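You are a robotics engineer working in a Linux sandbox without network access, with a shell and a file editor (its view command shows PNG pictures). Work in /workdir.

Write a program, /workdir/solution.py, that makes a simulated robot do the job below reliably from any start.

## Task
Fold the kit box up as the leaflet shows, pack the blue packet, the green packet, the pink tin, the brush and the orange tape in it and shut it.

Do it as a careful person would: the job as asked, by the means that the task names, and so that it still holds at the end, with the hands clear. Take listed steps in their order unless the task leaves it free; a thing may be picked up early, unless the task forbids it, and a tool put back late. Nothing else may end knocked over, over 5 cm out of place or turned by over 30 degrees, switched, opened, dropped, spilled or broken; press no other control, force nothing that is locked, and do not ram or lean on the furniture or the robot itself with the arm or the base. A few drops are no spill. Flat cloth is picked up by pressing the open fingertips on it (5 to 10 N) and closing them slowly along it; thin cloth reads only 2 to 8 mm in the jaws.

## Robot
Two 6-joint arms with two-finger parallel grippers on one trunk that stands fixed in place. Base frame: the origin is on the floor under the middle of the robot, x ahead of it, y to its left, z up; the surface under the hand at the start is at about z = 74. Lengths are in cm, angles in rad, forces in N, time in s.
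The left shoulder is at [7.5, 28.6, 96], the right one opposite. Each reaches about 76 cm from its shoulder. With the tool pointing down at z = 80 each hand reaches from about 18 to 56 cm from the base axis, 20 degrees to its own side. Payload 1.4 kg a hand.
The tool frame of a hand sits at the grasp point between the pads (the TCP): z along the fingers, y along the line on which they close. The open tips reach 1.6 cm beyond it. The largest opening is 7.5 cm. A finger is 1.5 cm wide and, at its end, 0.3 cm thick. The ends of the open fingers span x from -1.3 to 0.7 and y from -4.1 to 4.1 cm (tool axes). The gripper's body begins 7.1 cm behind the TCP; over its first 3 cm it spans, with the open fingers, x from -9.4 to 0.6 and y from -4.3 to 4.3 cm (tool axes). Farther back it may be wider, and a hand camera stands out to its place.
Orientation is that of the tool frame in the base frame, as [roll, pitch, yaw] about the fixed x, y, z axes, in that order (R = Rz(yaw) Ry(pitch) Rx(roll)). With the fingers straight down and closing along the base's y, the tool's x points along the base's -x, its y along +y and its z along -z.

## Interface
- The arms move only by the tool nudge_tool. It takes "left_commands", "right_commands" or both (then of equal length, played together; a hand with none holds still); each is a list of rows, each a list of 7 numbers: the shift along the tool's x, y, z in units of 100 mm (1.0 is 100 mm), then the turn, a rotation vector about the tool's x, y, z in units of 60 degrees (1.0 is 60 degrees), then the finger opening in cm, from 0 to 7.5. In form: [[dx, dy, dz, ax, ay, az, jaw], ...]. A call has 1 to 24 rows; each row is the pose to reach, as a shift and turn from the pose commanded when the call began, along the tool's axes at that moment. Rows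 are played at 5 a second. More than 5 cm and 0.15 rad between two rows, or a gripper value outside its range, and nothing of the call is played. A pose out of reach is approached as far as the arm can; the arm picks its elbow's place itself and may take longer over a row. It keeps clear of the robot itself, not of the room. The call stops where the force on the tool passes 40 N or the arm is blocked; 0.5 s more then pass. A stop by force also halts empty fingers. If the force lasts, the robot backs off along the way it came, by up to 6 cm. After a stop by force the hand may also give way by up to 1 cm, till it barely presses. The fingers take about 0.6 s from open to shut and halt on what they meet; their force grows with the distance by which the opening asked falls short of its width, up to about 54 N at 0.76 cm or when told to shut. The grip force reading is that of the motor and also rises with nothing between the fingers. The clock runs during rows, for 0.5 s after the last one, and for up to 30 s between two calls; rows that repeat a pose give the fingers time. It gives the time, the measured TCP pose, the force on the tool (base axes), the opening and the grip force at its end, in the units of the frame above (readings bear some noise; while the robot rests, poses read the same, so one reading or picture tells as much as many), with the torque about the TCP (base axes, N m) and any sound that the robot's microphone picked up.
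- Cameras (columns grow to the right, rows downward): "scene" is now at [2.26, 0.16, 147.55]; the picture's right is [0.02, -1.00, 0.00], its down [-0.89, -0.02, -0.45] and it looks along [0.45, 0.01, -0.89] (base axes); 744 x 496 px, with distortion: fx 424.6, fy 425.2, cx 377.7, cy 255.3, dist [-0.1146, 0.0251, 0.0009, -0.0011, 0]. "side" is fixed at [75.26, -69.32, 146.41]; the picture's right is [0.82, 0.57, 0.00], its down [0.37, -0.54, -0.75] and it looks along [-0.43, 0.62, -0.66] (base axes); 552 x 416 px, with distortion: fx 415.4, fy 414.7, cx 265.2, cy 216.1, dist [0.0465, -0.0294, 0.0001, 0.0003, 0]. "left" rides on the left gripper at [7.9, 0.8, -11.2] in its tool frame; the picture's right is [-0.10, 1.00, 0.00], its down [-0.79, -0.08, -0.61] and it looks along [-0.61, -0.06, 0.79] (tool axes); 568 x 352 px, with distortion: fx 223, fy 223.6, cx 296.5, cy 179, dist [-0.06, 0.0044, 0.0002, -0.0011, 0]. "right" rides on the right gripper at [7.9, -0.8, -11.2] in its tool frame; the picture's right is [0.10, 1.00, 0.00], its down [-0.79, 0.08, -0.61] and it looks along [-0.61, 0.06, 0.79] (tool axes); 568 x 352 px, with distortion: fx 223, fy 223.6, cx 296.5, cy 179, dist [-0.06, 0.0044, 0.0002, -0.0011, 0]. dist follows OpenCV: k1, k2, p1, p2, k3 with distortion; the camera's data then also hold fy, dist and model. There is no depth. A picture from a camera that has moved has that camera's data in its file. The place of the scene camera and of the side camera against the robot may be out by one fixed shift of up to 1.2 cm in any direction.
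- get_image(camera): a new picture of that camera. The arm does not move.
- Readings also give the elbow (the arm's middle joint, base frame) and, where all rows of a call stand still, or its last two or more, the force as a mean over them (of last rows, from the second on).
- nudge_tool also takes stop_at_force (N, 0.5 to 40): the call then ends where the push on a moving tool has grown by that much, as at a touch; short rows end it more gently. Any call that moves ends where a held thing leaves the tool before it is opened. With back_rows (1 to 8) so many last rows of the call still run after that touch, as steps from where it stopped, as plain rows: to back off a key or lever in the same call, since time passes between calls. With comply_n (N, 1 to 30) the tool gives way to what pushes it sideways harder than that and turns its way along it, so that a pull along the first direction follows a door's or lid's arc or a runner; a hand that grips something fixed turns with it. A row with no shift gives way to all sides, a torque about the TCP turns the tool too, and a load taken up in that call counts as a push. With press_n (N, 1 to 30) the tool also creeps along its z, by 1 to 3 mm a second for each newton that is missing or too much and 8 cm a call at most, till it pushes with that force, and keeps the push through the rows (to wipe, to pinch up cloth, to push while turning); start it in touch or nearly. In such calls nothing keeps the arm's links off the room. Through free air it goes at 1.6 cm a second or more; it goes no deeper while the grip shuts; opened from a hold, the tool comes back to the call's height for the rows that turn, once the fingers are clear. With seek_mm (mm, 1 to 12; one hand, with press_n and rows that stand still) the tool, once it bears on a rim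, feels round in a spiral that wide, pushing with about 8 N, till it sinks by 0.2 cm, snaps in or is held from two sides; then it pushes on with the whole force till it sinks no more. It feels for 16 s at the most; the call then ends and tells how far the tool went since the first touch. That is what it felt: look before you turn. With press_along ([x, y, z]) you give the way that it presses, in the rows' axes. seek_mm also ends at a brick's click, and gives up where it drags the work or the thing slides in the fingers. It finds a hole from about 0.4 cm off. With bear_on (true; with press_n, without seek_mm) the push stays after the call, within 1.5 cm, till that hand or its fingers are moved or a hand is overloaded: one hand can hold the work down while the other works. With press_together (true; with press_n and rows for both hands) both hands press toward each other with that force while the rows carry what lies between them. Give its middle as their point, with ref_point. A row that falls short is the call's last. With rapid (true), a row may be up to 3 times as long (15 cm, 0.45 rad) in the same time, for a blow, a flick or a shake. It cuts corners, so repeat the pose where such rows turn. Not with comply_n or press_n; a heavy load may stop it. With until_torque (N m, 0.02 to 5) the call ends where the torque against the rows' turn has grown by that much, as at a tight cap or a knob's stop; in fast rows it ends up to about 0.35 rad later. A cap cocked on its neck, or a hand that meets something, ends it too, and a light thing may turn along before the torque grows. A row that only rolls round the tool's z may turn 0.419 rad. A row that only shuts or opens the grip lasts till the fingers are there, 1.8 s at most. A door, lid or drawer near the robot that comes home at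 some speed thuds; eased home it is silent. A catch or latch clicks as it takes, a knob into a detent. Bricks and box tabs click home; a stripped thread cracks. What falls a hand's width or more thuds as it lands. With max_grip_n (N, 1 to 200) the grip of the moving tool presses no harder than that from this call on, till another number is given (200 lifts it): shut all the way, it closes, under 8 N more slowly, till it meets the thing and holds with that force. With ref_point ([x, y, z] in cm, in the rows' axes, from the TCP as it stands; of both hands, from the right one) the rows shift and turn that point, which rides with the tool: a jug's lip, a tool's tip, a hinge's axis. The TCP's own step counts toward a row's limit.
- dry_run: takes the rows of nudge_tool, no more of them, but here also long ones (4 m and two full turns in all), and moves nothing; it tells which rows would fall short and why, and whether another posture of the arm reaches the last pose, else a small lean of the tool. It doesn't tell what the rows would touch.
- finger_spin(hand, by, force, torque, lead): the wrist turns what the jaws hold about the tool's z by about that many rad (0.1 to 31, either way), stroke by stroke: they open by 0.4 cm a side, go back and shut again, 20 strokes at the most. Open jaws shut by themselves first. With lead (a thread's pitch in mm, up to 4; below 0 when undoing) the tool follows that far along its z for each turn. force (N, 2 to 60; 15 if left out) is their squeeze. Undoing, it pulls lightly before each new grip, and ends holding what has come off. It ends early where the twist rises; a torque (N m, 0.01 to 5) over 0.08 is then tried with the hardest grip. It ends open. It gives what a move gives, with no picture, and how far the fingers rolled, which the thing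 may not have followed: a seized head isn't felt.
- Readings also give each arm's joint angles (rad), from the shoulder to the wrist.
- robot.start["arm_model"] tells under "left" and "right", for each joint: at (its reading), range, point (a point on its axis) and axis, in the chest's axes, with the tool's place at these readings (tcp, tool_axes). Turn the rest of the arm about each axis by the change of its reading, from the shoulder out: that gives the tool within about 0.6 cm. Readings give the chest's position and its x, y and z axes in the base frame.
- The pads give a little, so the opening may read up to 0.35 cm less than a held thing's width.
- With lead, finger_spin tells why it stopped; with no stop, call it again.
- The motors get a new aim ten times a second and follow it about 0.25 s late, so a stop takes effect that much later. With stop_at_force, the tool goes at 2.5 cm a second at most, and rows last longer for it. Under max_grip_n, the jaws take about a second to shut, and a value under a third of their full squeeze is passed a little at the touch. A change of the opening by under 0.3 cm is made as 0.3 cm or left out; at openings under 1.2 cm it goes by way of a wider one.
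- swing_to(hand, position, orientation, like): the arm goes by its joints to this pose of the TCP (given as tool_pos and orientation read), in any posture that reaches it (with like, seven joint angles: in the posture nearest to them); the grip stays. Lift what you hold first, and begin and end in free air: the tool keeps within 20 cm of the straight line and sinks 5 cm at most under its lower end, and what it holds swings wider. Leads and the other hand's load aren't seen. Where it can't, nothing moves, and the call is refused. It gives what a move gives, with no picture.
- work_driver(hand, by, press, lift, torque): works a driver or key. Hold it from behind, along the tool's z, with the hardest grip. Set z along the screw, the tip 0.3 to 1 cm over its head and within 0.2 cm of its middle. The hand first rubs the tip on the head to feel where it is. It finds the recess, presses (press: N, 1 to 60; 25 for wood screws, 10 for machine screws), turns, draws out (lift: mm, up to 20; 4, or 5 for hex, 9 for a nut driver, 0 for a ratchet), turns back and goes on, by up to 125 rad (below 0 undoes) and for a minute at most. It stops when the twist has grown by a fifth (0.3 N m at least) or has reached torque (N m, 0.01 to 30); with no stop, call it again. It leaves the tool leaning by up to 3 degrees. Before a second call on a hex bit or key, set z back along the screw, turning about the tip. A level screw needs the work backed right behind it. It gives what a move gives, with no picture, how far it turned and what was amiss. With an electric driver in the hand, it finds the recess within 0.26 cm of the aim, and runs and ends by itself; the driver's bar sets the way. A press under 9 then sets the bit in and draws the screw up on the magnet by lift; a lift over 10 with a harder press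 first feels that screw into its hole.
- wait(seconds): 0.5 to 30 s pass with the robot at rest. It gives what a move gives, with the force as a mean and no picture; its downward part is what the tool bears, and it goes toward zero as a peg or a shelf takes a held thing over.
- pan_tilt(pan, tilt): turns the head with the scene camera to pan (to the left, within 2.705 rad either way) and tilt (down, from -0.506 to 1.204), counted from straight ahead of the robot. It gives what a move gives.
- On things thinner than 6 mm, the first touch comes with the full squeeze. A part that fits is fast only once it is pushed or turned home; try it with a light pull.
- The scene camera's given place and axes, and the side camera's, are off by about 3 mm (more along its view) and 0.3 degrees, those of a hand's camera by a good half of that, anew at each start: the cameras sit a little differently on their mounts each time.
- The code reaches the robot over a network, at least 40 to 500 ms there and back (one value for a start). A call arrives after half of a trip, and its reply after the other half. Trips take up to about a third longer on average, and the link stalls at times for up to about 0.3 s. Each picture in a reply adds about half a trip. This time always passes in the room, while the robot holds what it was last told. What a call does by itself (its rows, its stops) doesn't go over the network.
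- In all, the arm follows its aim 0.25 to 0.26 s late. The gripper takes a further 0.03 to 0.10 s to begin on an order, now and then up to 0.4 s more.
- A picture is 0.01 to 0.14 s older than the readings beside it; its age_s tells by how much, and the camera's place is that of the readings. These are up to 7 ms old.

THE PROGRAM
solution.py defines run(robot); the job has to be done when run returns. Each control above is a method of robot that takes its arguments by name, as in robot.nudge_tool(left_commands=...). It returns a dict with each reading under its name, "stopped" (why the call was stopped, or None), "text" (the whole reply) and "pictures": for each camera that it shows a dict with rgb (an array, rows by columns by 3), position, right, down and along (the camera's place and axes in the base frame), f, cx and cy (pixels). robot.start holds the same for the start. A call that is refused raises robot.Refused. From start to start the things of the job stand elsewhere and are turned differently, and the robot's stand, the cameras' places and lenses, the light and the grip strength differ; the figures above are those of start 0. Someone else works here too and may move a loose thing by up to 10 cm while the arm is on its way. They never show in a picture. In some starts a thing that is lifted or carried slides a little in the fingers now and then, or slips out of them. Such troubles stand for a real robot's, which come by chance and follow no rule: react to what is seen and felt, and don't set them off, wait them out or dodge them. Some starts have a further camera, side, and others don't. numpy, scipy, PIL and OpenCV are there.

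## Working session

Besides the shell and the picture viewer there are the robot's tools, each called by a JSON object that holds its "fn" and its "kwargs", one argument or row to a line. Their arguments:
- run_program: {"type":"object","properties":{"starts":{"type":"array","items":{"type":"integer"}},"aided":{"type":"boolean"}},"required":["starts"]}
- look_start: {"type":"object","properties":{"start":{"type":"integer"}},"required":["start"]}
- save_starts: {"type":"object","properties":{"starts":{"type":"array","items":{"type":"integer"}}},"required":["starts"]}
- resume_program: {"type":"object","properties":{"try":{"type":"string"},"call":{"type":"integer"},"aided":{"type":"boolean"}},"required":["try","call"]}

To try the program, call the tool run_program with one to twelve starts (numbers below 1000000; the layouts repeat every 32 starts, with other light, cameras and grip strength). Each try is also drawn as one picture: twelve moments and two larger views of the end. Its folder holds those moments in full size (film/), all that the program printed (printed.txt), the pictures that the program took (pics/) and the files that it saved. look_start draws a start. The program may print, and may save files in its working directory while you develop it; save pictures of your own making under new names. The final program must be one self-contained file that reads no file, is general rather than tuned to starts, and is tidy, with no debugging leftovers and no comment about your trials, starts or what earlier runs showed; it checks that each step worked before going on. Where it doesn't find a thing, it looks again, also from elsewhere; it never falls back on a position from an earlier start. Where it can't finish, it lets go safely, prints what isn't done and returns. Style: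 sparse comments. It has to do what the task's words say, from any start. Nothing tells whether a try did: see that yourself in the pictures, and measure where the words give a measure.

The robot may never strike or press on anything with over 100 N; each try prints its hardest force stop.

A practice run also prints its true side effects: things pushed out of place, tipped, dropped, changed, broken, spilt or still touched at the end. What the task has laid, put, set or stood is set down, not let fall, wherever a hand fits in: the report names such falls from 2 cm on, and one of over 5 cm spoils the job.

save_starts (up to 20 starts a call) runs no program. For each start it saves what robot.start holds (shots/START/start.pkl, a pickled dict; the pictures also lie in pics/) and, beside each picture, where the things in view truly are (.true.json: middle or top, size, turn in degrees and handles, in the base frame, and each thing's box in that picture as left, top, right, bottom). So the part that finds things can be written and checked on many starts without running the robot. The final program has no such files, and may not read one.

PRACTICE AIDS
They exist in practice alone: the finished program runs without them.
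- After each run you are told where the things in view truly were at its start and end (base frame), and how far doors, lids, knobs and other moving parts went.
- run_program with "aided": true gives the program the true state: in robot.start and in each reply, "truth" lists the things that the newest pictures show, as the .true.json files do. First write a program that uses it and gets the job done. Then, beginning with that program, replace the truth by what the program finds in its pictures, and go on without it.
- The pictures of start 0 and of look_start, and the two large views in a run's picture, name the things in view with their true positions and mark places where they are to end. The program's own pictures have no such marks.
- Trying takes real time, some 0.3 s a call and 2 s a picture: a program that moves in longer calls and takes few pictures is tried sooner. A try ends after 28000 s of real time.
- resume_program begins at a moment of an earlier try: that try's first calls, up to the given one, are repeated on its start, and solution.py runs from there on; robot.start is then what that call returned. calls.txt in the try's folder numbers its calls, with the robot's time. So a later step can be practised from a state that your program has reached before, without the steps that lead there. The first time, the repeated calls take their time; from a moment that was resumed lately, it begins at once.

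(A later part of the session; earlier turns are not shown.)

{"fn": "run_program", "kwargs": {
  "starts": [12,4,10,21,16,30],
  "aided": true
}}

```text
start 12: the program ran to its end; ended at 173 s after 126 calls; force stops 1, the hardest at 40 N; side effects: none; picture: runs/069_start12/film.png
truly, at the start (base frame, cm): kit box middle [40.5, -7.0, 74.1], turned 1.0 degrees; blue packet middle [65.3, -30.3, 74.9], turned -83.0 degrees; kit box inside top [40.5, -6.9, 74.3], turned 1.0 degrees; green packet middle [30.5, -34.2, 74.9], turned -124.0 degrees; pink tin middle [51.6, -34.0, 74.8], turned 94.0 degrees; brush middle [43.1, 39.7, 74.9], turned -75.0 degrees; orange tape middle [44.0, 49.0, 74.9], turned 101.0 degrees; kit box lid flap middle [39.8, 26.7, 74.1], turned to 0.0 degrees (shut 90.0, open 0.0); clamp bar middle [55.0, -74.0, 74.5], turned 0.0 degrees; kit box left lid wing middle [28.3, 16.0, 74.1], turned to 0.0 degrees (shut 90.0, open 0.0); kit box inner wall middle [40.8, -24.5, 74.1], turned to -0.0 degrees (shut 90.0, open 0.0); kit box lid middle [40.0, 15.9, 74.1], turned to 0.0 degrees (shut 90.0, open 0.0); kit box wall top middle [40.7, -21.6, 74.1], turned to -0.0 degrees (shut 90.0, open 0.0); kit box left front ear middle [28.0, -19.0, 74.1], turned to -0.0 degrees (shut 90.0, open 0.0); kit box front wall middle [40.7, -18.7, 74.1], turned to -0.0 degrees (shut 90.0, open 0.0); kit box right lid wing middle [51.7, 16.5, 74.1], turned to 0.0 degrees (shut 90.0, open 0.0)
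truly, at the end (base frame, cm): kit box middle [40.3, -7.3, 74.1], turned 3.0 degrees; blue packet middle [65.3, -30.3, 74.9], turned -83.0 degrees; kit box inside top [40.3, -7.1, 74.3], turned 3.0 degrees; green packet middle [30.5, -34.2, 74.9], turned -124.0 degrees; pink tin middle [51.6, -34.0, 74.8], turned 94.0 degrees; brush middle [43.1, 39.7, 74.9], turned -75.0 degrees; orange tape middle [44.0, 49.0, 74.9], turned 101.0 degrees; kit box left front ear middle [28.2, -19.6, 74.3], turned to 0.5 degrees (shut 90.0, open 0.0); kit box lid flap middle [38.8, 26.4, 74.2], turned to 0.4 degrees (shut 90.0, open 0.0); kit box inner wall middle [41.1, -24.7, 74.2], turned to -0.0 degrees (shut 90.0, open 0.0); kit box wall top middle [41.0, -21.9, 74.2], turned to -0.0 degrees (shut 90.0, open 0.0); kit box left lid wing middle [27.6, 15.4, 74.2], turned to 0.3 degrees (shut 90.0, open 0.0); kit box front wall middle [40.9, -19.0, 74.2], turned to 0.4 degrees (shut 90.0, open 0.0); kit box lid middle [39.3, 15.6, 74.2], turned to -0.0 degrees (shut 90.0, open 0.0); kit box left side middle [27.6, -7.8, 74.3], turned to 3.6 degrees (shut 90.0, open 0.0)
truly, parts that move: kit box lid flap turns from 90 (shut) to 0 (open) degrees: 0 at the start, 0 to 0.5 on the way, 0.4 at the end; kit box left lid wing turns from 90 (shut) to 0 (open) degrees: 0 at the start, 0 to 0.3 on the way, 0.3 at the end; kit box inner wall turns from 90 (shut) to 0 (open) degrees: -0 at the start, -0 to -0 on the way, -0 at the end; kit box lid turns from 90 (shut) to 0 (open) degrees: 0 at the start, 0 to 0.3 on the way, -0 at the end; kit box wall top turns from 90 (shut) to 0 (open) degrees: -0 at the start, -0 to -0 on the way, -0 at the end; kit box left front ear turns from 90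 (shut) to 0 (open) degrees: -0 at the start, -0 to 0.5 on the way, 0.5 at the end; kit box front wall turns from 90 (shut) to 0 (open) degrees: -0 at the start, -0 to 0.5 on the way, 0.4 at the end; kit box right lid wing turns from 90 (shut) to 0 (open) degrees: 0 at the start, 0 to 36.4 on the way, 10.3 at the end

start 4: the program ran to its end; ended at 226 s after 158 calls; force stops 0; side effects: none; picture: runs/069_start4/film.png
truly, at the start (base frame, cm): kit box middle [47.6, -4.0, 74.1], turned 2.0 degrees; blue packet middle [66.5, -30.0, 74.9], turned -73.0 degrees; kit box inside top [47.6, -3.8, 74.3], turned 2.0 degrees; green packet middle [56.8, -35.4, 74.9], turned 11.0 degrees; pink tin middle [48.4, -46.1, 74.8], turned 81.0 degrees; brush middle [48.3, 37.9, 74.9], turned 5.0 degrees; orange tape middle [63.0, 34.1, 74.9], turned -2.0 degrees; kit box lid flap middle [46.7, 29.7, 74.1], turned to 0.0 degrees (shut 90.0, open 0.0); kit box left lid wing middle [35.3, 18.9, 74.1], turned to 0.0 degrees (shut 90.0, open 0.0); kit box lid middle [47.0, 18.9, 74.1], turned to 0.0 degrees (shut 90.0, open 0.0); kit box left front ear middle [35.3, -16.1, 74.1], turned to -0.0 degrees (shut 90.0, open 0.0); kit box inner wall middle [48.1, -21.5, 74.1], turned to -0.0 degrees (shut 90.0, open 0.0); kit box right lid wing middle [58.7, 19.6, 74.1], turned to 0.0 degrees (shut 90.0, open 0.0); kit box wall top middle [48.0, -18.6, 74.1], turned to -0.0 degrees (shut 90.0, open 0.0)
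truly, at the end (base frame, cm): kit box middle [48.0, -3.7, 74.2], turned 0.0 degrees; blue packet middle [66.5, -30.0, 74.9], turned -73.0 degrees; kit box inside top [48.0, -3.5, 74.3], turned 0.0 degrees; green packet middle [56.8, -35.4, 74.9], turned 11.0 degrees; pink tin middle [48.4, -46.1, 74.8], turned 81.0 degrees; brush middle [48.3, 37.9, 74.9], turned 5.0 degrees; orange tape middle [63.0, 34.1, 74.9], turned -2.0 degrees; kit box left lid wing middle [36.3, 19.6, 74.7], turned to 14.5 degrees (shut 90.0, open 0.0); kit box lid middle [47.9, 19.3, 74.1], turned to 0.0 degrees (shut 90.0, open 0.0); kit box left back ear middle [35.2, 8.0, 74.2], turned to 0.2 degrees (shut 90.0, open 0.0); kit box lid flap middle [47.9, 30.0, 74.6], turned to 12.5 degrees (shut 90.0, open 0.0); kit box back wall middle [47.9, 8.1, 74.2], turned to -0.0 degrees (shut 90.0, open 0.0); kit box right lid wing middle [59.6, 19.6, 74.6], turned to 13.2 degrees (shut 90.0, open 0.0); kit box left side middle [35.2, -3.7, 74.2], turned to 0.2 degrees (shut 90.0, open 0.0); kit box right back ear middle [60.6, 8.0, 74.2], turned to 0.5 degrees (shut 90.0, open 0.0); kit box right side middle [60.7, -3.6, 74.2], turned to 0.2 degrees (shut 90.0, open 0.0)
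truly, parts that move: kit box lid flap turns from 90 (shut) to 0 (open) degrees: 0 at the start, 0 to 38.9 on the way, 12.5 at the end; kit box left lid wing turns from 90 (shut) to 0 (open) degrees: 0 at the start, 0 to 36.9 on the way, 14.5 at the end; kit box lid turns from 90 (shut) to 0 (open) degrees: 0 at the start, -0.1 to 0.9 on the way, 0 at the end; kit box left front ear turns from 90 (shut) to 0 (open) degrees: -0 at the start, -0.1 to -0 on the way, 0 at the end; kit box inner wall turns from 90 (shut) to 0 (open) degrees: -0 at the start, -0 to -0 on the way, 0 at the end; kit box right lid wing turns from 90 (shut) to 0 (open) degrees: 0 at the start, 0 to 35.6 on the way, 13.2 at the end; kit box wall top turns from 90 (shut) to 0 (open) degrees: -0 at the start, -0 to -0 on the way, 0 at the end; kit box front wall turns from 90 (shut) to 0 (open) degrees: -0 at the start, -0 to 0.2 on the way, -0 at the end

start 10: the program ran to its end; ended at 183 s after 139 calls; force stops 0; side effects: none; picture: runs/069_start10/film.png
truly, at the start (base frame, cm): kit box middle [33.9, -0.1, 74.1], turned -9.0 degrees; blue packet middle [60.6, -29.5, 74.9], turned -49.0 degrees; kit box inside top [33.9, 0.0, 74.3], turned -9.0 degrees; green packet middle [36.3, -29.5, 74.9], turned 38.0 degrees; pink tin middle [28.3, -23.9, 74.8], turned 86.0 degrees; brush middle [24.5, 41.5, 74.9], turned -112.0 degrees; orange tape middle [44.3, 43.9, 74.9], turned 87.0 degrees; kit box back wall middle [35.7, 11.4, 74.1], turned to -0.0 degrees (shut 90.0, open 0.0); kit box left back ear middle [23.1, 13.3, 74.1], turned to 0.0 degrees (shut 90.0, open 0.0); kit box lid middle [37.4, 22.5, 74.1], turned to 0.0 degrees (shut 90.0, open 0.0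); kit box left lid wing middle [25.9, 24.6, 74.1], turned to 0.0 degrees (shut 90.0, open 0.0); kit box left side middle [21.3, 1.8, 74.1], turned to 0.0 degrees (shut 90.0, open 0.0); kit box right back ear middle [48.2, 9.4, 74.1], turned to 0.0 degrees (shut 90.0, open 0.0); kit box left front ear middle [19.6, -9.8, 74.1], turned to -0.0 degrees (shut 90.0, open 0.0); kit box front wall middle [32.1, -11.7, 74.1], turned to -0.0 degrees (shut 90.0, open 0.0); kit box wall top middle [31.7, -14.6, 74.1], turned to -0.0 degrees (shut 90.0, open 0.0)
truly, at the end (base frame, cm): kit box middle [34.8, -0.4, 74.2], turned -9.0 degrees; blue packet middle [60.6, -29.5, 74.9], turned -49.0 degrees; kit box inside top [34.8, -0.2, 74.3], turned -9.0 degrees; green packet middle [36.3, -29.5, 74.9], turned 38.0 degrees; pink tin middle [28.3, -23.9, 74.8], turned 86.0 degrees; brush middle [24.5, 41.5, 74.9], turned -112.0 degrees; orange tape middle [44.3, 43.9, 74.9], turned 87.0 degrees; kit box left lid wing middle [27.1, 24.4, 74.7], turned to 14.5 degrees (shut 90.0, open 0.0); kit box lid middle [38.5, 22.2, 74.1], turned to 0.1 degrees (shut 90.0, open 0.0); kit box left back ear middle [24.1, 13.2, 74.2], turned to 0.2 degrees (shut 90.0, open 0.0); kit box lid flap middle [40.2, 32.8, 74.5], turned to 9.6 degrees (shut 90.0, open 0.0); kit box back wall middle [36.7, 11.2, 74.2], turned to -0.1 degrees (shut 90.0, open 0.0); kit box right lid wing middle [50.0, 20.7, 74.6], turned to 13.6 degrees (shut 90.0, open 0.0); kit box left side middle [22.2, 1.7, 74.2], turned to 0.1 degrees (shut 90.0, open 0.0); kit box right back ear middle [49.2, 9.1, 74.2], turned to 0.2 degrees (shut 90.0, open 0.0); kit box inner wall middle [31.9, -17.6, 74.2], turned to 0.0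 degrees (shut 90.0, open 0.0)
truly, parts that move: kit box back wall turns from 90 (shut) to 0 (open) degrees: -0 at the start, -0.3 to 0.1 on the way, -0.1 at the end; kit box left back ear turns from 90 (shut) to 0 (open) degrees: 0 at the start, 0 to 0.2 on the way, 0.2 at the end; kit box lid turns from 90 (shut) to 0 (open) degrees: 0 at the start, -0.5 to 0.3 on the way, 0.1 at the end; kit box left lid wing turns from 90 (shut) to 0 (open) degrees: 0 at the start, 0 to 36.7 on the way, 14.5 at the end; kit box left side turns from 90 (shut) to 0 (open) degrees: 0 at the start, 0 to 0.1 on the way, 0.1 at the end; kit box right back ear turns from 90 (shut) to 0 (open) degrees: 0 at the start, 0 to 0.2 on the way, 0.2 at the end; kit box left front ear turns from 90 (shut) to 0 (open) degrees: -0 at the start, -0 to 0.1 on the way, 0.1 at the end; kit box front wall turns from 90 (shut) to 0 (open) degrees: -0 at the start, -0 to -0 on the way, 0 at the end

start 21: the program ran to its end; ended at 170 s after 116 calls; force stops 1, the hardest at 40 N; side effects: none; picture: runs/069_start21/film.png
truly, at the start (base frame, cm): kit box middle [39.3, 18.6, 74.1], turned 6.0 degrees; blue packet middle [32.4, -18.5, 74.9], turned 136.0 degrees; kit box inside top [39.2, 18.8, 74.3], turned 6.0 degrees; green packet middle [59.5, -16.2, 74.9], turned -135.0 degrees; pink tin middle [64.9, -0.4, 74.8], turned 26.0 degrees; brush middle [25.1, 59.6, 74.9], turned -101.0 degrees; orange tape middle [35.6, 64.0, 74.9], turned -97.0 degrees; kit box left lid wing middle [25.2, 40.5, 74.1], turned to 0.0 degrees (shut 90.0, open 0.0); kit box lid flap middle [35.7, 52.1, 74.1], turned to 0.0 degrees (shut 90.0, open 0.0); kit box lid middle [36.9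, 41.4, 74.1], turned to 0.0 degrees (shut 90.0, open 0.0); clamp bar middle [50.0, -54.0, 74.5], turned 0.0 degrees; kit box left back ear middle [25.4, 28.9, 74.1], turned to 0.0 degrees (shut 90.0, open 0.0); kit box back wall middle [38.0, 30.3, 74.1], turned to -0.0 degrees (shut 90.0, open 0.0); kit box right lid wing middle [48.5, 43.0, 74.1], turned to 0.0 degrees (shut 90.0, open 0.0); purple swatch middle [41.0, -71.0, 74.4], turned -90.0 degrees; kit box left side middle [26.6, 17.3, 74.1], turned to 0.0 degrees (shut 90.0, open 0.0)
truly, at the end (base frame, cm): kit box middle [39.1, 18.5, 74.2], turned 6.0 degrees; blue packet middle [32.4, -18.5, 74.9], turned 136.0 degrees; kit box inside top [39.1, 18.6, 74.3], turned 6.0 degrees; green packet middle [59.5, -16.2, 74.9], turned -135.0 degrees; pink tin middle [64.9, -0.4, 74.8], turned 26.0 degrees; brush middle [25.1, 59.6, 74.9], turned -101.0 degrees; orange tape middle [35.6, 64.0, 74.9], turned -97.0 degrees; kit box left lid wing middle [25.1, 40.4, 74.2], turned to 0.0 degrees (shut 90.0, open 0.0); kit box left back ear middle [25.3, 28.8, 74.2], turned to 0.0 degrees (shut 90.0, open 0.0); kit box lid middle [36.7, 41.3, 74.1], turned to 0.1 degrees (shut 90.0, open 0.0); kit box lid flap middle [35.6, 52.0, 74.2], turned to 0.1 degrees (shut 90.0, open 0.0); kit box back wall middle [37.9, 30.1, 74.2], turned to -0.1 degrees (shut 90.0, open 0.0); kit box right lid wing middle [48.3, 42.8, 74.6], turned to 13.8 degrees (shut 90.0, open 0.0); kit box left side middle [26.4, 17.2, 74.2], turned to 0.0 degrees (shut 90.0, open 0.0); kit box right back ear middle [50.4, 31.4, 74.8], turned to 0.2 degrees (shut 90.0, open 0.0); clamp bar middle [50.0, -54.0, 74.5], turned 0.0 degrees
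truly, parts that move: kit box left lid wing turns from 90 (shut) to 0 (open) degrees: 0 at the start, 0 to 0 on the way, 0 at the end; kit box lid flap turns from 90 (shut) to 0 (open) degrees: 0 at the start, 0 to 0.1 on the way, 0.1 at the end; kit box lid turns from 90 (shut) to 0 (open) degrees: 0 at the start, 0 to 0.1 on the way, 0.1 at the end; kit box left back ear turns from 90 (shut) to 0 (open) degrees: 0 at the start, 0 to 0 on the way, 0 at the end; kit box back wall turns from 90 (shut) to 0 (open) degrees: -0 at the start, -0.2 to 0.3 on the way, -0.1 at the end; kit box right lid wing turns from 90 (shut) to 0 (open) degrees: 0 at the start, 0 to 36.2 on the way, 13.8 at the end; kit box left side turns from 90 (shut) to 0 (open) degrees: 0 at the start, 0 to 0 on the way, 0 at the end; kit box right back ear turns from 90 (shut) to 0 (open) degrees: 0 at the start, 0 to 0.2 on the way, 0.2 at the end

start 16: the program ran to its end; ended at 241 s after 172 calls; force stops 0; side effects: none; picture: runs/069_start16/film.png
truly, at the start (base frame, cm): kit box middle [50.7, -9.8, 74.1], turned 23.0 degrees; blue packet middle [42.8, -36.9, 74.9], turned -142.0 degrees; kit box inside top [50.6, -9.6, 74.3], turned 23.0 degrees; green packet middle [78.0, -31.6, 74.9], turned 78.0 degrees; pink tin middle [52.1, -37.9, 74.8], turned 66.0 degrees; brush middle [57.2, 32.4, 74.9], turned 28.0 degrees; orange tape middle [46.0, 47.1, 74.9], turned 151.0 degrees; kit box left side middle [39.0, -14.7, 74.1], turned to 0.0 degrees (shut 90.0, open 0.0); kit box left front ear middle [43.6, -25.6, 74.1], turned to -0.0 degrees (shut 90.0, open 0.0); kit box left back ear middle [34.4, -4.0, 74.1], turned to 0.0 degrees (shut 90.0, open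 0.0); kit box front wall middle [55.3, -20.6, 74.1], turned to -0.0 degrees (shut 90.0, open 0.0); kit box wall top middle [56.4, -23.2, 74.1], turned to -0.0 degrees (shut 90.0, open 0.0); kit box back wall middle [46.1, 1.0, 74.1], turned to -0.0 degrees (shut 90.0, open 0.0); kit box inner wall middle [57.5, -25.8, 74.1], turned to -0.0 degrees (shut 90.0, open 0.0); kit box lid flap middle [37.5, 21.2, 74.1], turned to 0.0 degrees (shut 90.0, open 0.0); kit box left lid wing middle [30.8, 7.1, 74.1], turned to 0.0 degrees (shut 90.0, open 0.0)
truly, at the end (base frame, cm): kit box middle [54.3, -5.7, 74.2], turned 24.0 degrees; blue packet middle [42.8, -36.9, 74.9], turned -142.0 degrees; kit box inside top [54.3, -5.6, 74.3], turned 24.0 degrees; green packet middle [78.0, -31.6, 74.9], turned 78.0 degrees; pink tin middle [52.1, -37.9, 74.8], turned 66.0 degrees; brush middle [57.2, 32.4, 74.9], turned 28.0 degrees; orange tape middle [46.0, 47.1, 74.9], turned 151.0 degrees; kit box left lid wing middle [34.3, 10.8, 74.7], turned to 16.5 degrees (shut 90.0, open 0.0); kit box left back ear middle [38.1, -0.2, 74.8], turned to 0.2 degrees (shut 90.0, open 0.0); kit box lid middle [45.0, 15.2, 74.1], turned to 0.0 degrees (shut 90.0, open 0.0); kit box back wall middle [49.6, 5.0, 74.2], turned to -0.0 degrees (shut 90.0, open 0.0); kit box lid flap middle [40.7, 25.1, 74.2], turned to 0.2 degrees (shut 90.0, open 0.0); kit box left side middle [42.8, -10.8, 74.8], turned to 14.4 degrees (shut 90.0, open 0.0); kit box right lid wing middle [55.5, 20.3, 74.5], turned to 11.2 degrees (shut 90.0, open 0.0); kit box right back ear middle [61.1, 10.1, 74.8], turned to 0.7 degrees (shut 90.0, open 0.0); kit box left front ear middle [47.6, -21.6, 74.8], turned to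 0.4 degrees (shut 90.0, open 0.0)
truly, parts that move: kit box left side turns from 90 (shut) to 0 (open) degrees: 0 at the start, -0.1 to 37 on the way, 14.4 at the end; kit box left front ear turns from 90 (shut) to 0 (open) degrees: -0 at the start, -0 to 0.6 on the way, 0.4 at the end; kit box left back ear turns from 90 (shut) to 0 (open) degrees: 0 at the start, 0 to 0.2 on the way, 0.2 at the end; kit box front wall turns from 90 (shut) to 0 (open) degrees: -0 at the start, -0 to 0.8 on the way, 0.1 at the end; kit box wall top turns from 90 (shut) to 0 (open) degrees: -0 at the start, -0 to -0 on the way, 0 at the end; kit box back wall turns from 90 (shut) to 0 (open) degrees: -0 at the start, -0.1 to 0.4 on the way, -0 at the end; kit box inner wall turns from 90 (shut) to 0 (open) degrees: -0 at the start, -0 to -0 on the way, -0 at the end; kit box lid flap turns from 90 (shut) to 0 (open) degrees: 0 at the start, 0 to 0.2 on the way, 0.2 at the end

start 30: the program ran to its end; ended at 150 s after 114 calls; force stops 1, the hardest at 40 N; side effects: none; picture: runs/069_start30/film.png
truly, at the start (base frame, cm): kit box middle [46.6, 8.4, 74.1], turned -176.0 degrees; blue packet middle [37.9, -36.4, 74.9], turned 12.0 degrees; kit box inside top [46.7, 8.2, 74.3], turned -176.0 degrees; green packet middle [51.3, -35.0, 74.9], turned 3.0 degrees; pink tin middle [61.1, -31.7, 74.8], turned 164.0 degrees; brush middle [50.4, 57.9, 74.9], turned 32.0 degrees; orange tape middle [36.7, 47.9, 74.9], turned 126.0 degrees; clamp bar middle [60.0, -64.0, 74.5], turned 0.0 degrees; kit box lid flap middle [48.7, -25.3, 74.1], turned to 0.0 degrees (shut 90.0, open 0.0); kit box inner wall middle [45.6, 25.8, 74.1], turned to -0.0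 degrees (shut 90.0, open 0.0); purple swatch middle [51.0, -81.0, 74.4], turned -90.0 degrees; kit box wall top middle [45.7, 22.9, 74.1], turned to -0.0 degrees (shut 90.0, open 0.0); kit box right front ear middle [33.2, 19.3, 74.1], turned to -0.0 degrees (shut 90.0, open 0.0); kit box right lid wing middle [36.4, -15.6, 74.1], turned to 0.0 degrees (shut 90.0, open 0.0); kit box front wall middle [45.9, 20.1, 74.1], turned to -0.0 degrees (shut 90.0, open 0.0); kit box lid middle [48.1, -14.5, 74.1], turned to 0.0 degrees (shut 90.0, open 0.0)
truly, at the end (base frame, cm): kit box middle [41.5, 6.5, 74.2], turned -177.0 degrees; blue packet middle [37.9, -36.4, 74.9], turned 12.0 degrees; kit box inside top [41.5, 6.4, 74.3], turned -177.0 degrees; green packet middle [51.3, -35.0, 74.9], turned 3.0 degrees; pink tin middle [61.1, -31.7, 74.8], turned 164.0 degrees; brush middle [50.4, 57.9, 74.9], turned 32.0 degrees; orange tape middle [36.7, 47.9, 74.9], turned 126.0 degrees; kit box right front ear middle [28.3, 17.7, 74.8], turned to 0.0 degrees (shut 90.0, open 0.0); kit box lid flap middle [43.0, -27.1, 74.7], turned to 14.5 degrees (shut 90.0, open 0.0); kit box inner wall middle [40.7, 24.0, 74.2], turned to -0.0 degrees (shut 90.0, open 0.0); kit box right lid wing middle [30.8, -17.2, 74.2], turned to 0.2 degrees (shut 90.0, open 0.0); kit box wall top middle [40.8, 21.1, 74.2], turned to -0.0 degrees (shut 90.0, open 0.0); kit box front wall middle [40.9, 18.2, 74.2], turned to 0.5 degrees (shut 90.0, open 0.0); kit box lid middle [42.5, -16.4, 74.1], turned to 0.0 degrees (shut 90.0, open 0.0); kit box right side middle [28.8, 6.0, 74.8], turned to 13.9 degrees (shut 90.0, open 0.0); kit box right back ear middle [29.4, -5.7, 74.8], turned to 0.0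 degrees (shut 90.0, open 0.0)
truly, parts that move: kit box lid flap turns from 90 (shut) to 0 (open) degrees: 0 at the start, 0 to 37.6 on the way, 14.5 at the end; kit box inner wall turns from 90 (shut) to 0 (open) degrees: -0 at the start, -0 to -0 on the way, -0 at the end; kit box wall top turns from 90 (shut) to 0 (open) degrees: -0 at the start, -0 to -0 on the way, -0 at the end; kit box right front ear turns from 90 (shut) to 0 (open) degrees: -0 at the start, -0 to 0.1 on the way, 0 at the end; kit box right lid wing turns from 90 (shut) to 0 (open) degrees: 0 at the start, 0 to 0.2 on the way, 0.2 at the end; kit box front wall turns from 90 (shut) to 0 (open) degrees: -0 at the start, -0 to 0.5 on the way, 0.5 at the end; kit box lid turns from 90 (shut) to 0 (open) degrees: 0 at the start, -0.1 to 0 on the way, 0 at the end; kit box right side turns from 90 (shut) to 0 (open) degrees: 0 at the start, 0 to 37.2 on the way, 13.9 at the end
```

```bash
cd /workdir; for d in runs/069*; do echo == $d; cut -c1-220 $d/log.txt | grep -v "^the \|slide\|cal"; done
```

```text
== runs/069_start10
PINCH (0, 28) side+ r f1 r6 z-0.7 o-0.1 A 0>0 dr0.3 [-3 -0 w4.6 s7][3 6 w4.3 s14][14 16 w4.1 s17][23 0 w3.7 s0]
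no posture for the stroke
PINCH (3, 200) wing+ l f-1 r-12 z-0.2 o-0.1 A 0>14 dr0.4 [-3 1 w3.9 s8][3 7 w3.7 s16][12 16 w3.7 s16][21 25 w3.7 s15][32 35 w3.7 s16]
PINCH (0, 28) flap l f-1 r0 z-0.2 o0.1 A 0>9 dr0.5 [-3 0 w4.3 s11][3 8 w3.7 s16][13 18 w3.5 s18][23 28 w3.5 s18][34 2 w2.8 s0]
no posture for the stroke
PINCH (3, 200) wing- l f-1 r-12 z-0.1 o0.7 A 0>14 dr0.1 [-3 0 w3.9 s6][3 6 w3.7 s16][13 16 w3.7 s16][23 26 w3.7 s15][33 36 w3.7 s16]
== runs/069_start12
no posture for the stroke
PINCH (3, 200) wing+ l f-1 r-12 z0.2 o-0.1 A 0>0 dr0.3 [-3 1 w3.9 s6][2 7 w3.8 s16][12 16 w3.8 s15][22 0 w3.4 s0]
PINCH (0, 28) wing+ l f1 r0 z0.1 o0.2 A 0>10 dr0.2 [-3 2 w4.1 s17][3 8 w3.9 s30][13 18 w3.9 s30][22 28 w3.9 s29][33 36 w3.6 s14]
no posture for the stroke
PINCH (3, 200) side- r f-1 r-12 z-0.1 o0.4 A 0>2 dr0.1 [-2 0 w4.7 s12][4 7 w4.5 s17][14 17 w4.5 s16][24 0 w4.0 s0]
    117 stopped in row 4 (right hand): the force on the tool passed its limit at 40 N (the readings are from after the stop); the commanded pose is now the measured one
no posture for the stroke
== runs/069_start16
PINCH (3, 200) side+ l f-1 r-18 z0.3 o0.1 A 0>15 dr0.2 [-3 1 w4.6 s5][2 7 w4.5 s23][12 16 w4.5 s23][22 27 w4.5 s23][33 37 w4.5 s21]
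PINCH (0, 28) wing+ l f-1 r0 z0.2 o0.1 A 0>11 dr0.4 [-4 1 w4.6 s15][3 8 w3.8 s19][14 18 w3.6 s24][23 28 w3.6 s24][32 11 w2.7 s0]
no posture for the stroke
PINCH (3, 200) side- r f1 r6 z-0.1 o0.4 A 0>14 dr0.3 [-5 -0 w4.7 s12][2 7 w4.5 s18][12 17 w4.5 s17][22 27 w4.5 s17][32 36 w4.5 s17]
PINCH (0, 28) wing- l f1 r6 z0.0 o0.1 A 0>16 dr0.1 [-5 0 w4.6 s21][2 8 w3.8 s21][12 18 w3.8 s30][22 28 w3.8 s29][32 39 w3.7 s26]
== runs/069_start21
PINCH (3, 200) side+ l f-1 r-12 z-0.2 o-0.1 A 0>14 dr0.1 [-3 0 w4.7 s11][2 6 w4.5 s21][12 16 w4.5 s20][22 26 w4.5 s21][33 36 w4.4 s16]
PINCH (0, 28) wing+ l f-1 r0 z-0.1 o-0.1 A 0>14 dr0.1 [-3 1 w4.0 s15][3 7 w3.7 s17][12 17 w3.5 s23][22 27 w3.5 s24][33 36 w3.1 s19]
no posture for the stroke
    96 left hand out of reach, approached as far as the arm can: row 7 (row 7: the arm would meet the robot's body; short by 0.7 cm and 0.017 rad)
    108 stopped in row 3 (left hand): the force on the tool passed its limit at 40 N (the readings are from after the stop); the commanded pose is now the measured one
== runs/069_start30
PINCH (0, 28) side+ l f1 r6 z-0.2 o0.6 A 0>14 dr0.2 [-3 -0 w5.0 s8][4 7 w4.4 s18][14 16 w4.2 s22][24 26 w4.2 s21][35 37 w3.7 s20]
no posture for the stroke
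PINCH (3, 200) flap r f1 r12 z0.2 o-0.1 A 0>14 dr0.1 [-3 1 w3.9 s7][2 6 w3.8 s18][12 16 w3.8 s18][22 26 w3.8 s18][32 37 w3.8 s17]
    106 stopped in row 2 (left hand): the force on the tool passed its limit at 40 N (the readings are from after the stop); the commanded pose is now the measured one
no posture for the stroke
== runs/069_start4
PINCH (0, 28) side+ r f1 r30 z-0.4 o-0.3 A 0>0 dr0.4 [-2 1 w4.6 s6][4 6 w4.4 s14][14 0 w3.8 s0]
no posture for the stroke
PINCH (3, 200) wing+ l f-1 r-12 z0.5 o-0.5 A 0>13 dr0.1 [-3 0 w3.9 s7][2 6 w3.8 s20][12 15 w3.8 s20][22 25 w3.8 s19][32 36 w3.8 s20]
PINCH (0, 28) flap l f-1 r0 z0.4 o0.1 A 0>12 dr0.1 [-3 0 w4.2 s15][3 7 w3.9 s27][14 18 w3.8 s26][24 28 w3.8 s25][35 39 w3.4 s22]
no posture for the stroke
PINCH (3, 200) wing- l f1 r12 z0.1 o0.3 A 0>14 dr0.2 [-4 0 w4.0 s10][2 7 w3.9 s20][12 16 w3.9 s20][21 26 w3.8 s20][32 36 w3.8 s20]
```

```bash
cd /workdir; for p in "12 117" "21 108" "30 106"; do set -- $p; echo == $1; awk -v n=$2 'NR>=n-3 && NR<=n+2' runs/069_start$1/calls.txt | cut -c1-330; done; head -3 runs/069_start12/calls.txt | cut -c1-300; ls runs/069_start12 | head -30 | tr '\n' ' '
```

```text
== 12
114 152.7 s get_image
115 154.8 s nudge_tool
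116 157.0 s nudge_tool
117 158.6 s nudge_tool
118 159.5 s swing_to
119 160.6 s nudge_tool
== 21
105 152.6 s get_image
106 152.9 s get_image
107 154.9 s nudge_tool
108 156.3 s nudge_tool
109 157.4 s nudge_tool
110 158.8 s nudge_tool
== 30
103 136.3 s get_image
104 137.6 s nudge_tool
105 137.6 s get_image
106 138.7 s nudge_tool
107 139.7 s nudge_tool
108 141.3 s nudge_tool
1 2.6 s nudge_tool
2 4.7 s nudge_tool
3 5.9 s pan_tilt
calls.txt film film.png log.txt look0005.pkl look0008.pkl look0011.pkl look0015.pkl look0018.pkl look0021.pkl look0024.pkl look0028.pkl look0031.pkl look0034.pkl look0037.pkl look0040.pkl look0043.pkl look0048.pkl look0051.pkl look0066.pkl look0070.pkl look0087.pkl look0092.pkl look0096.pkl look0111.pkl look0114.pkl look0125.pkl look0126.pkl pics printed.txt 
```

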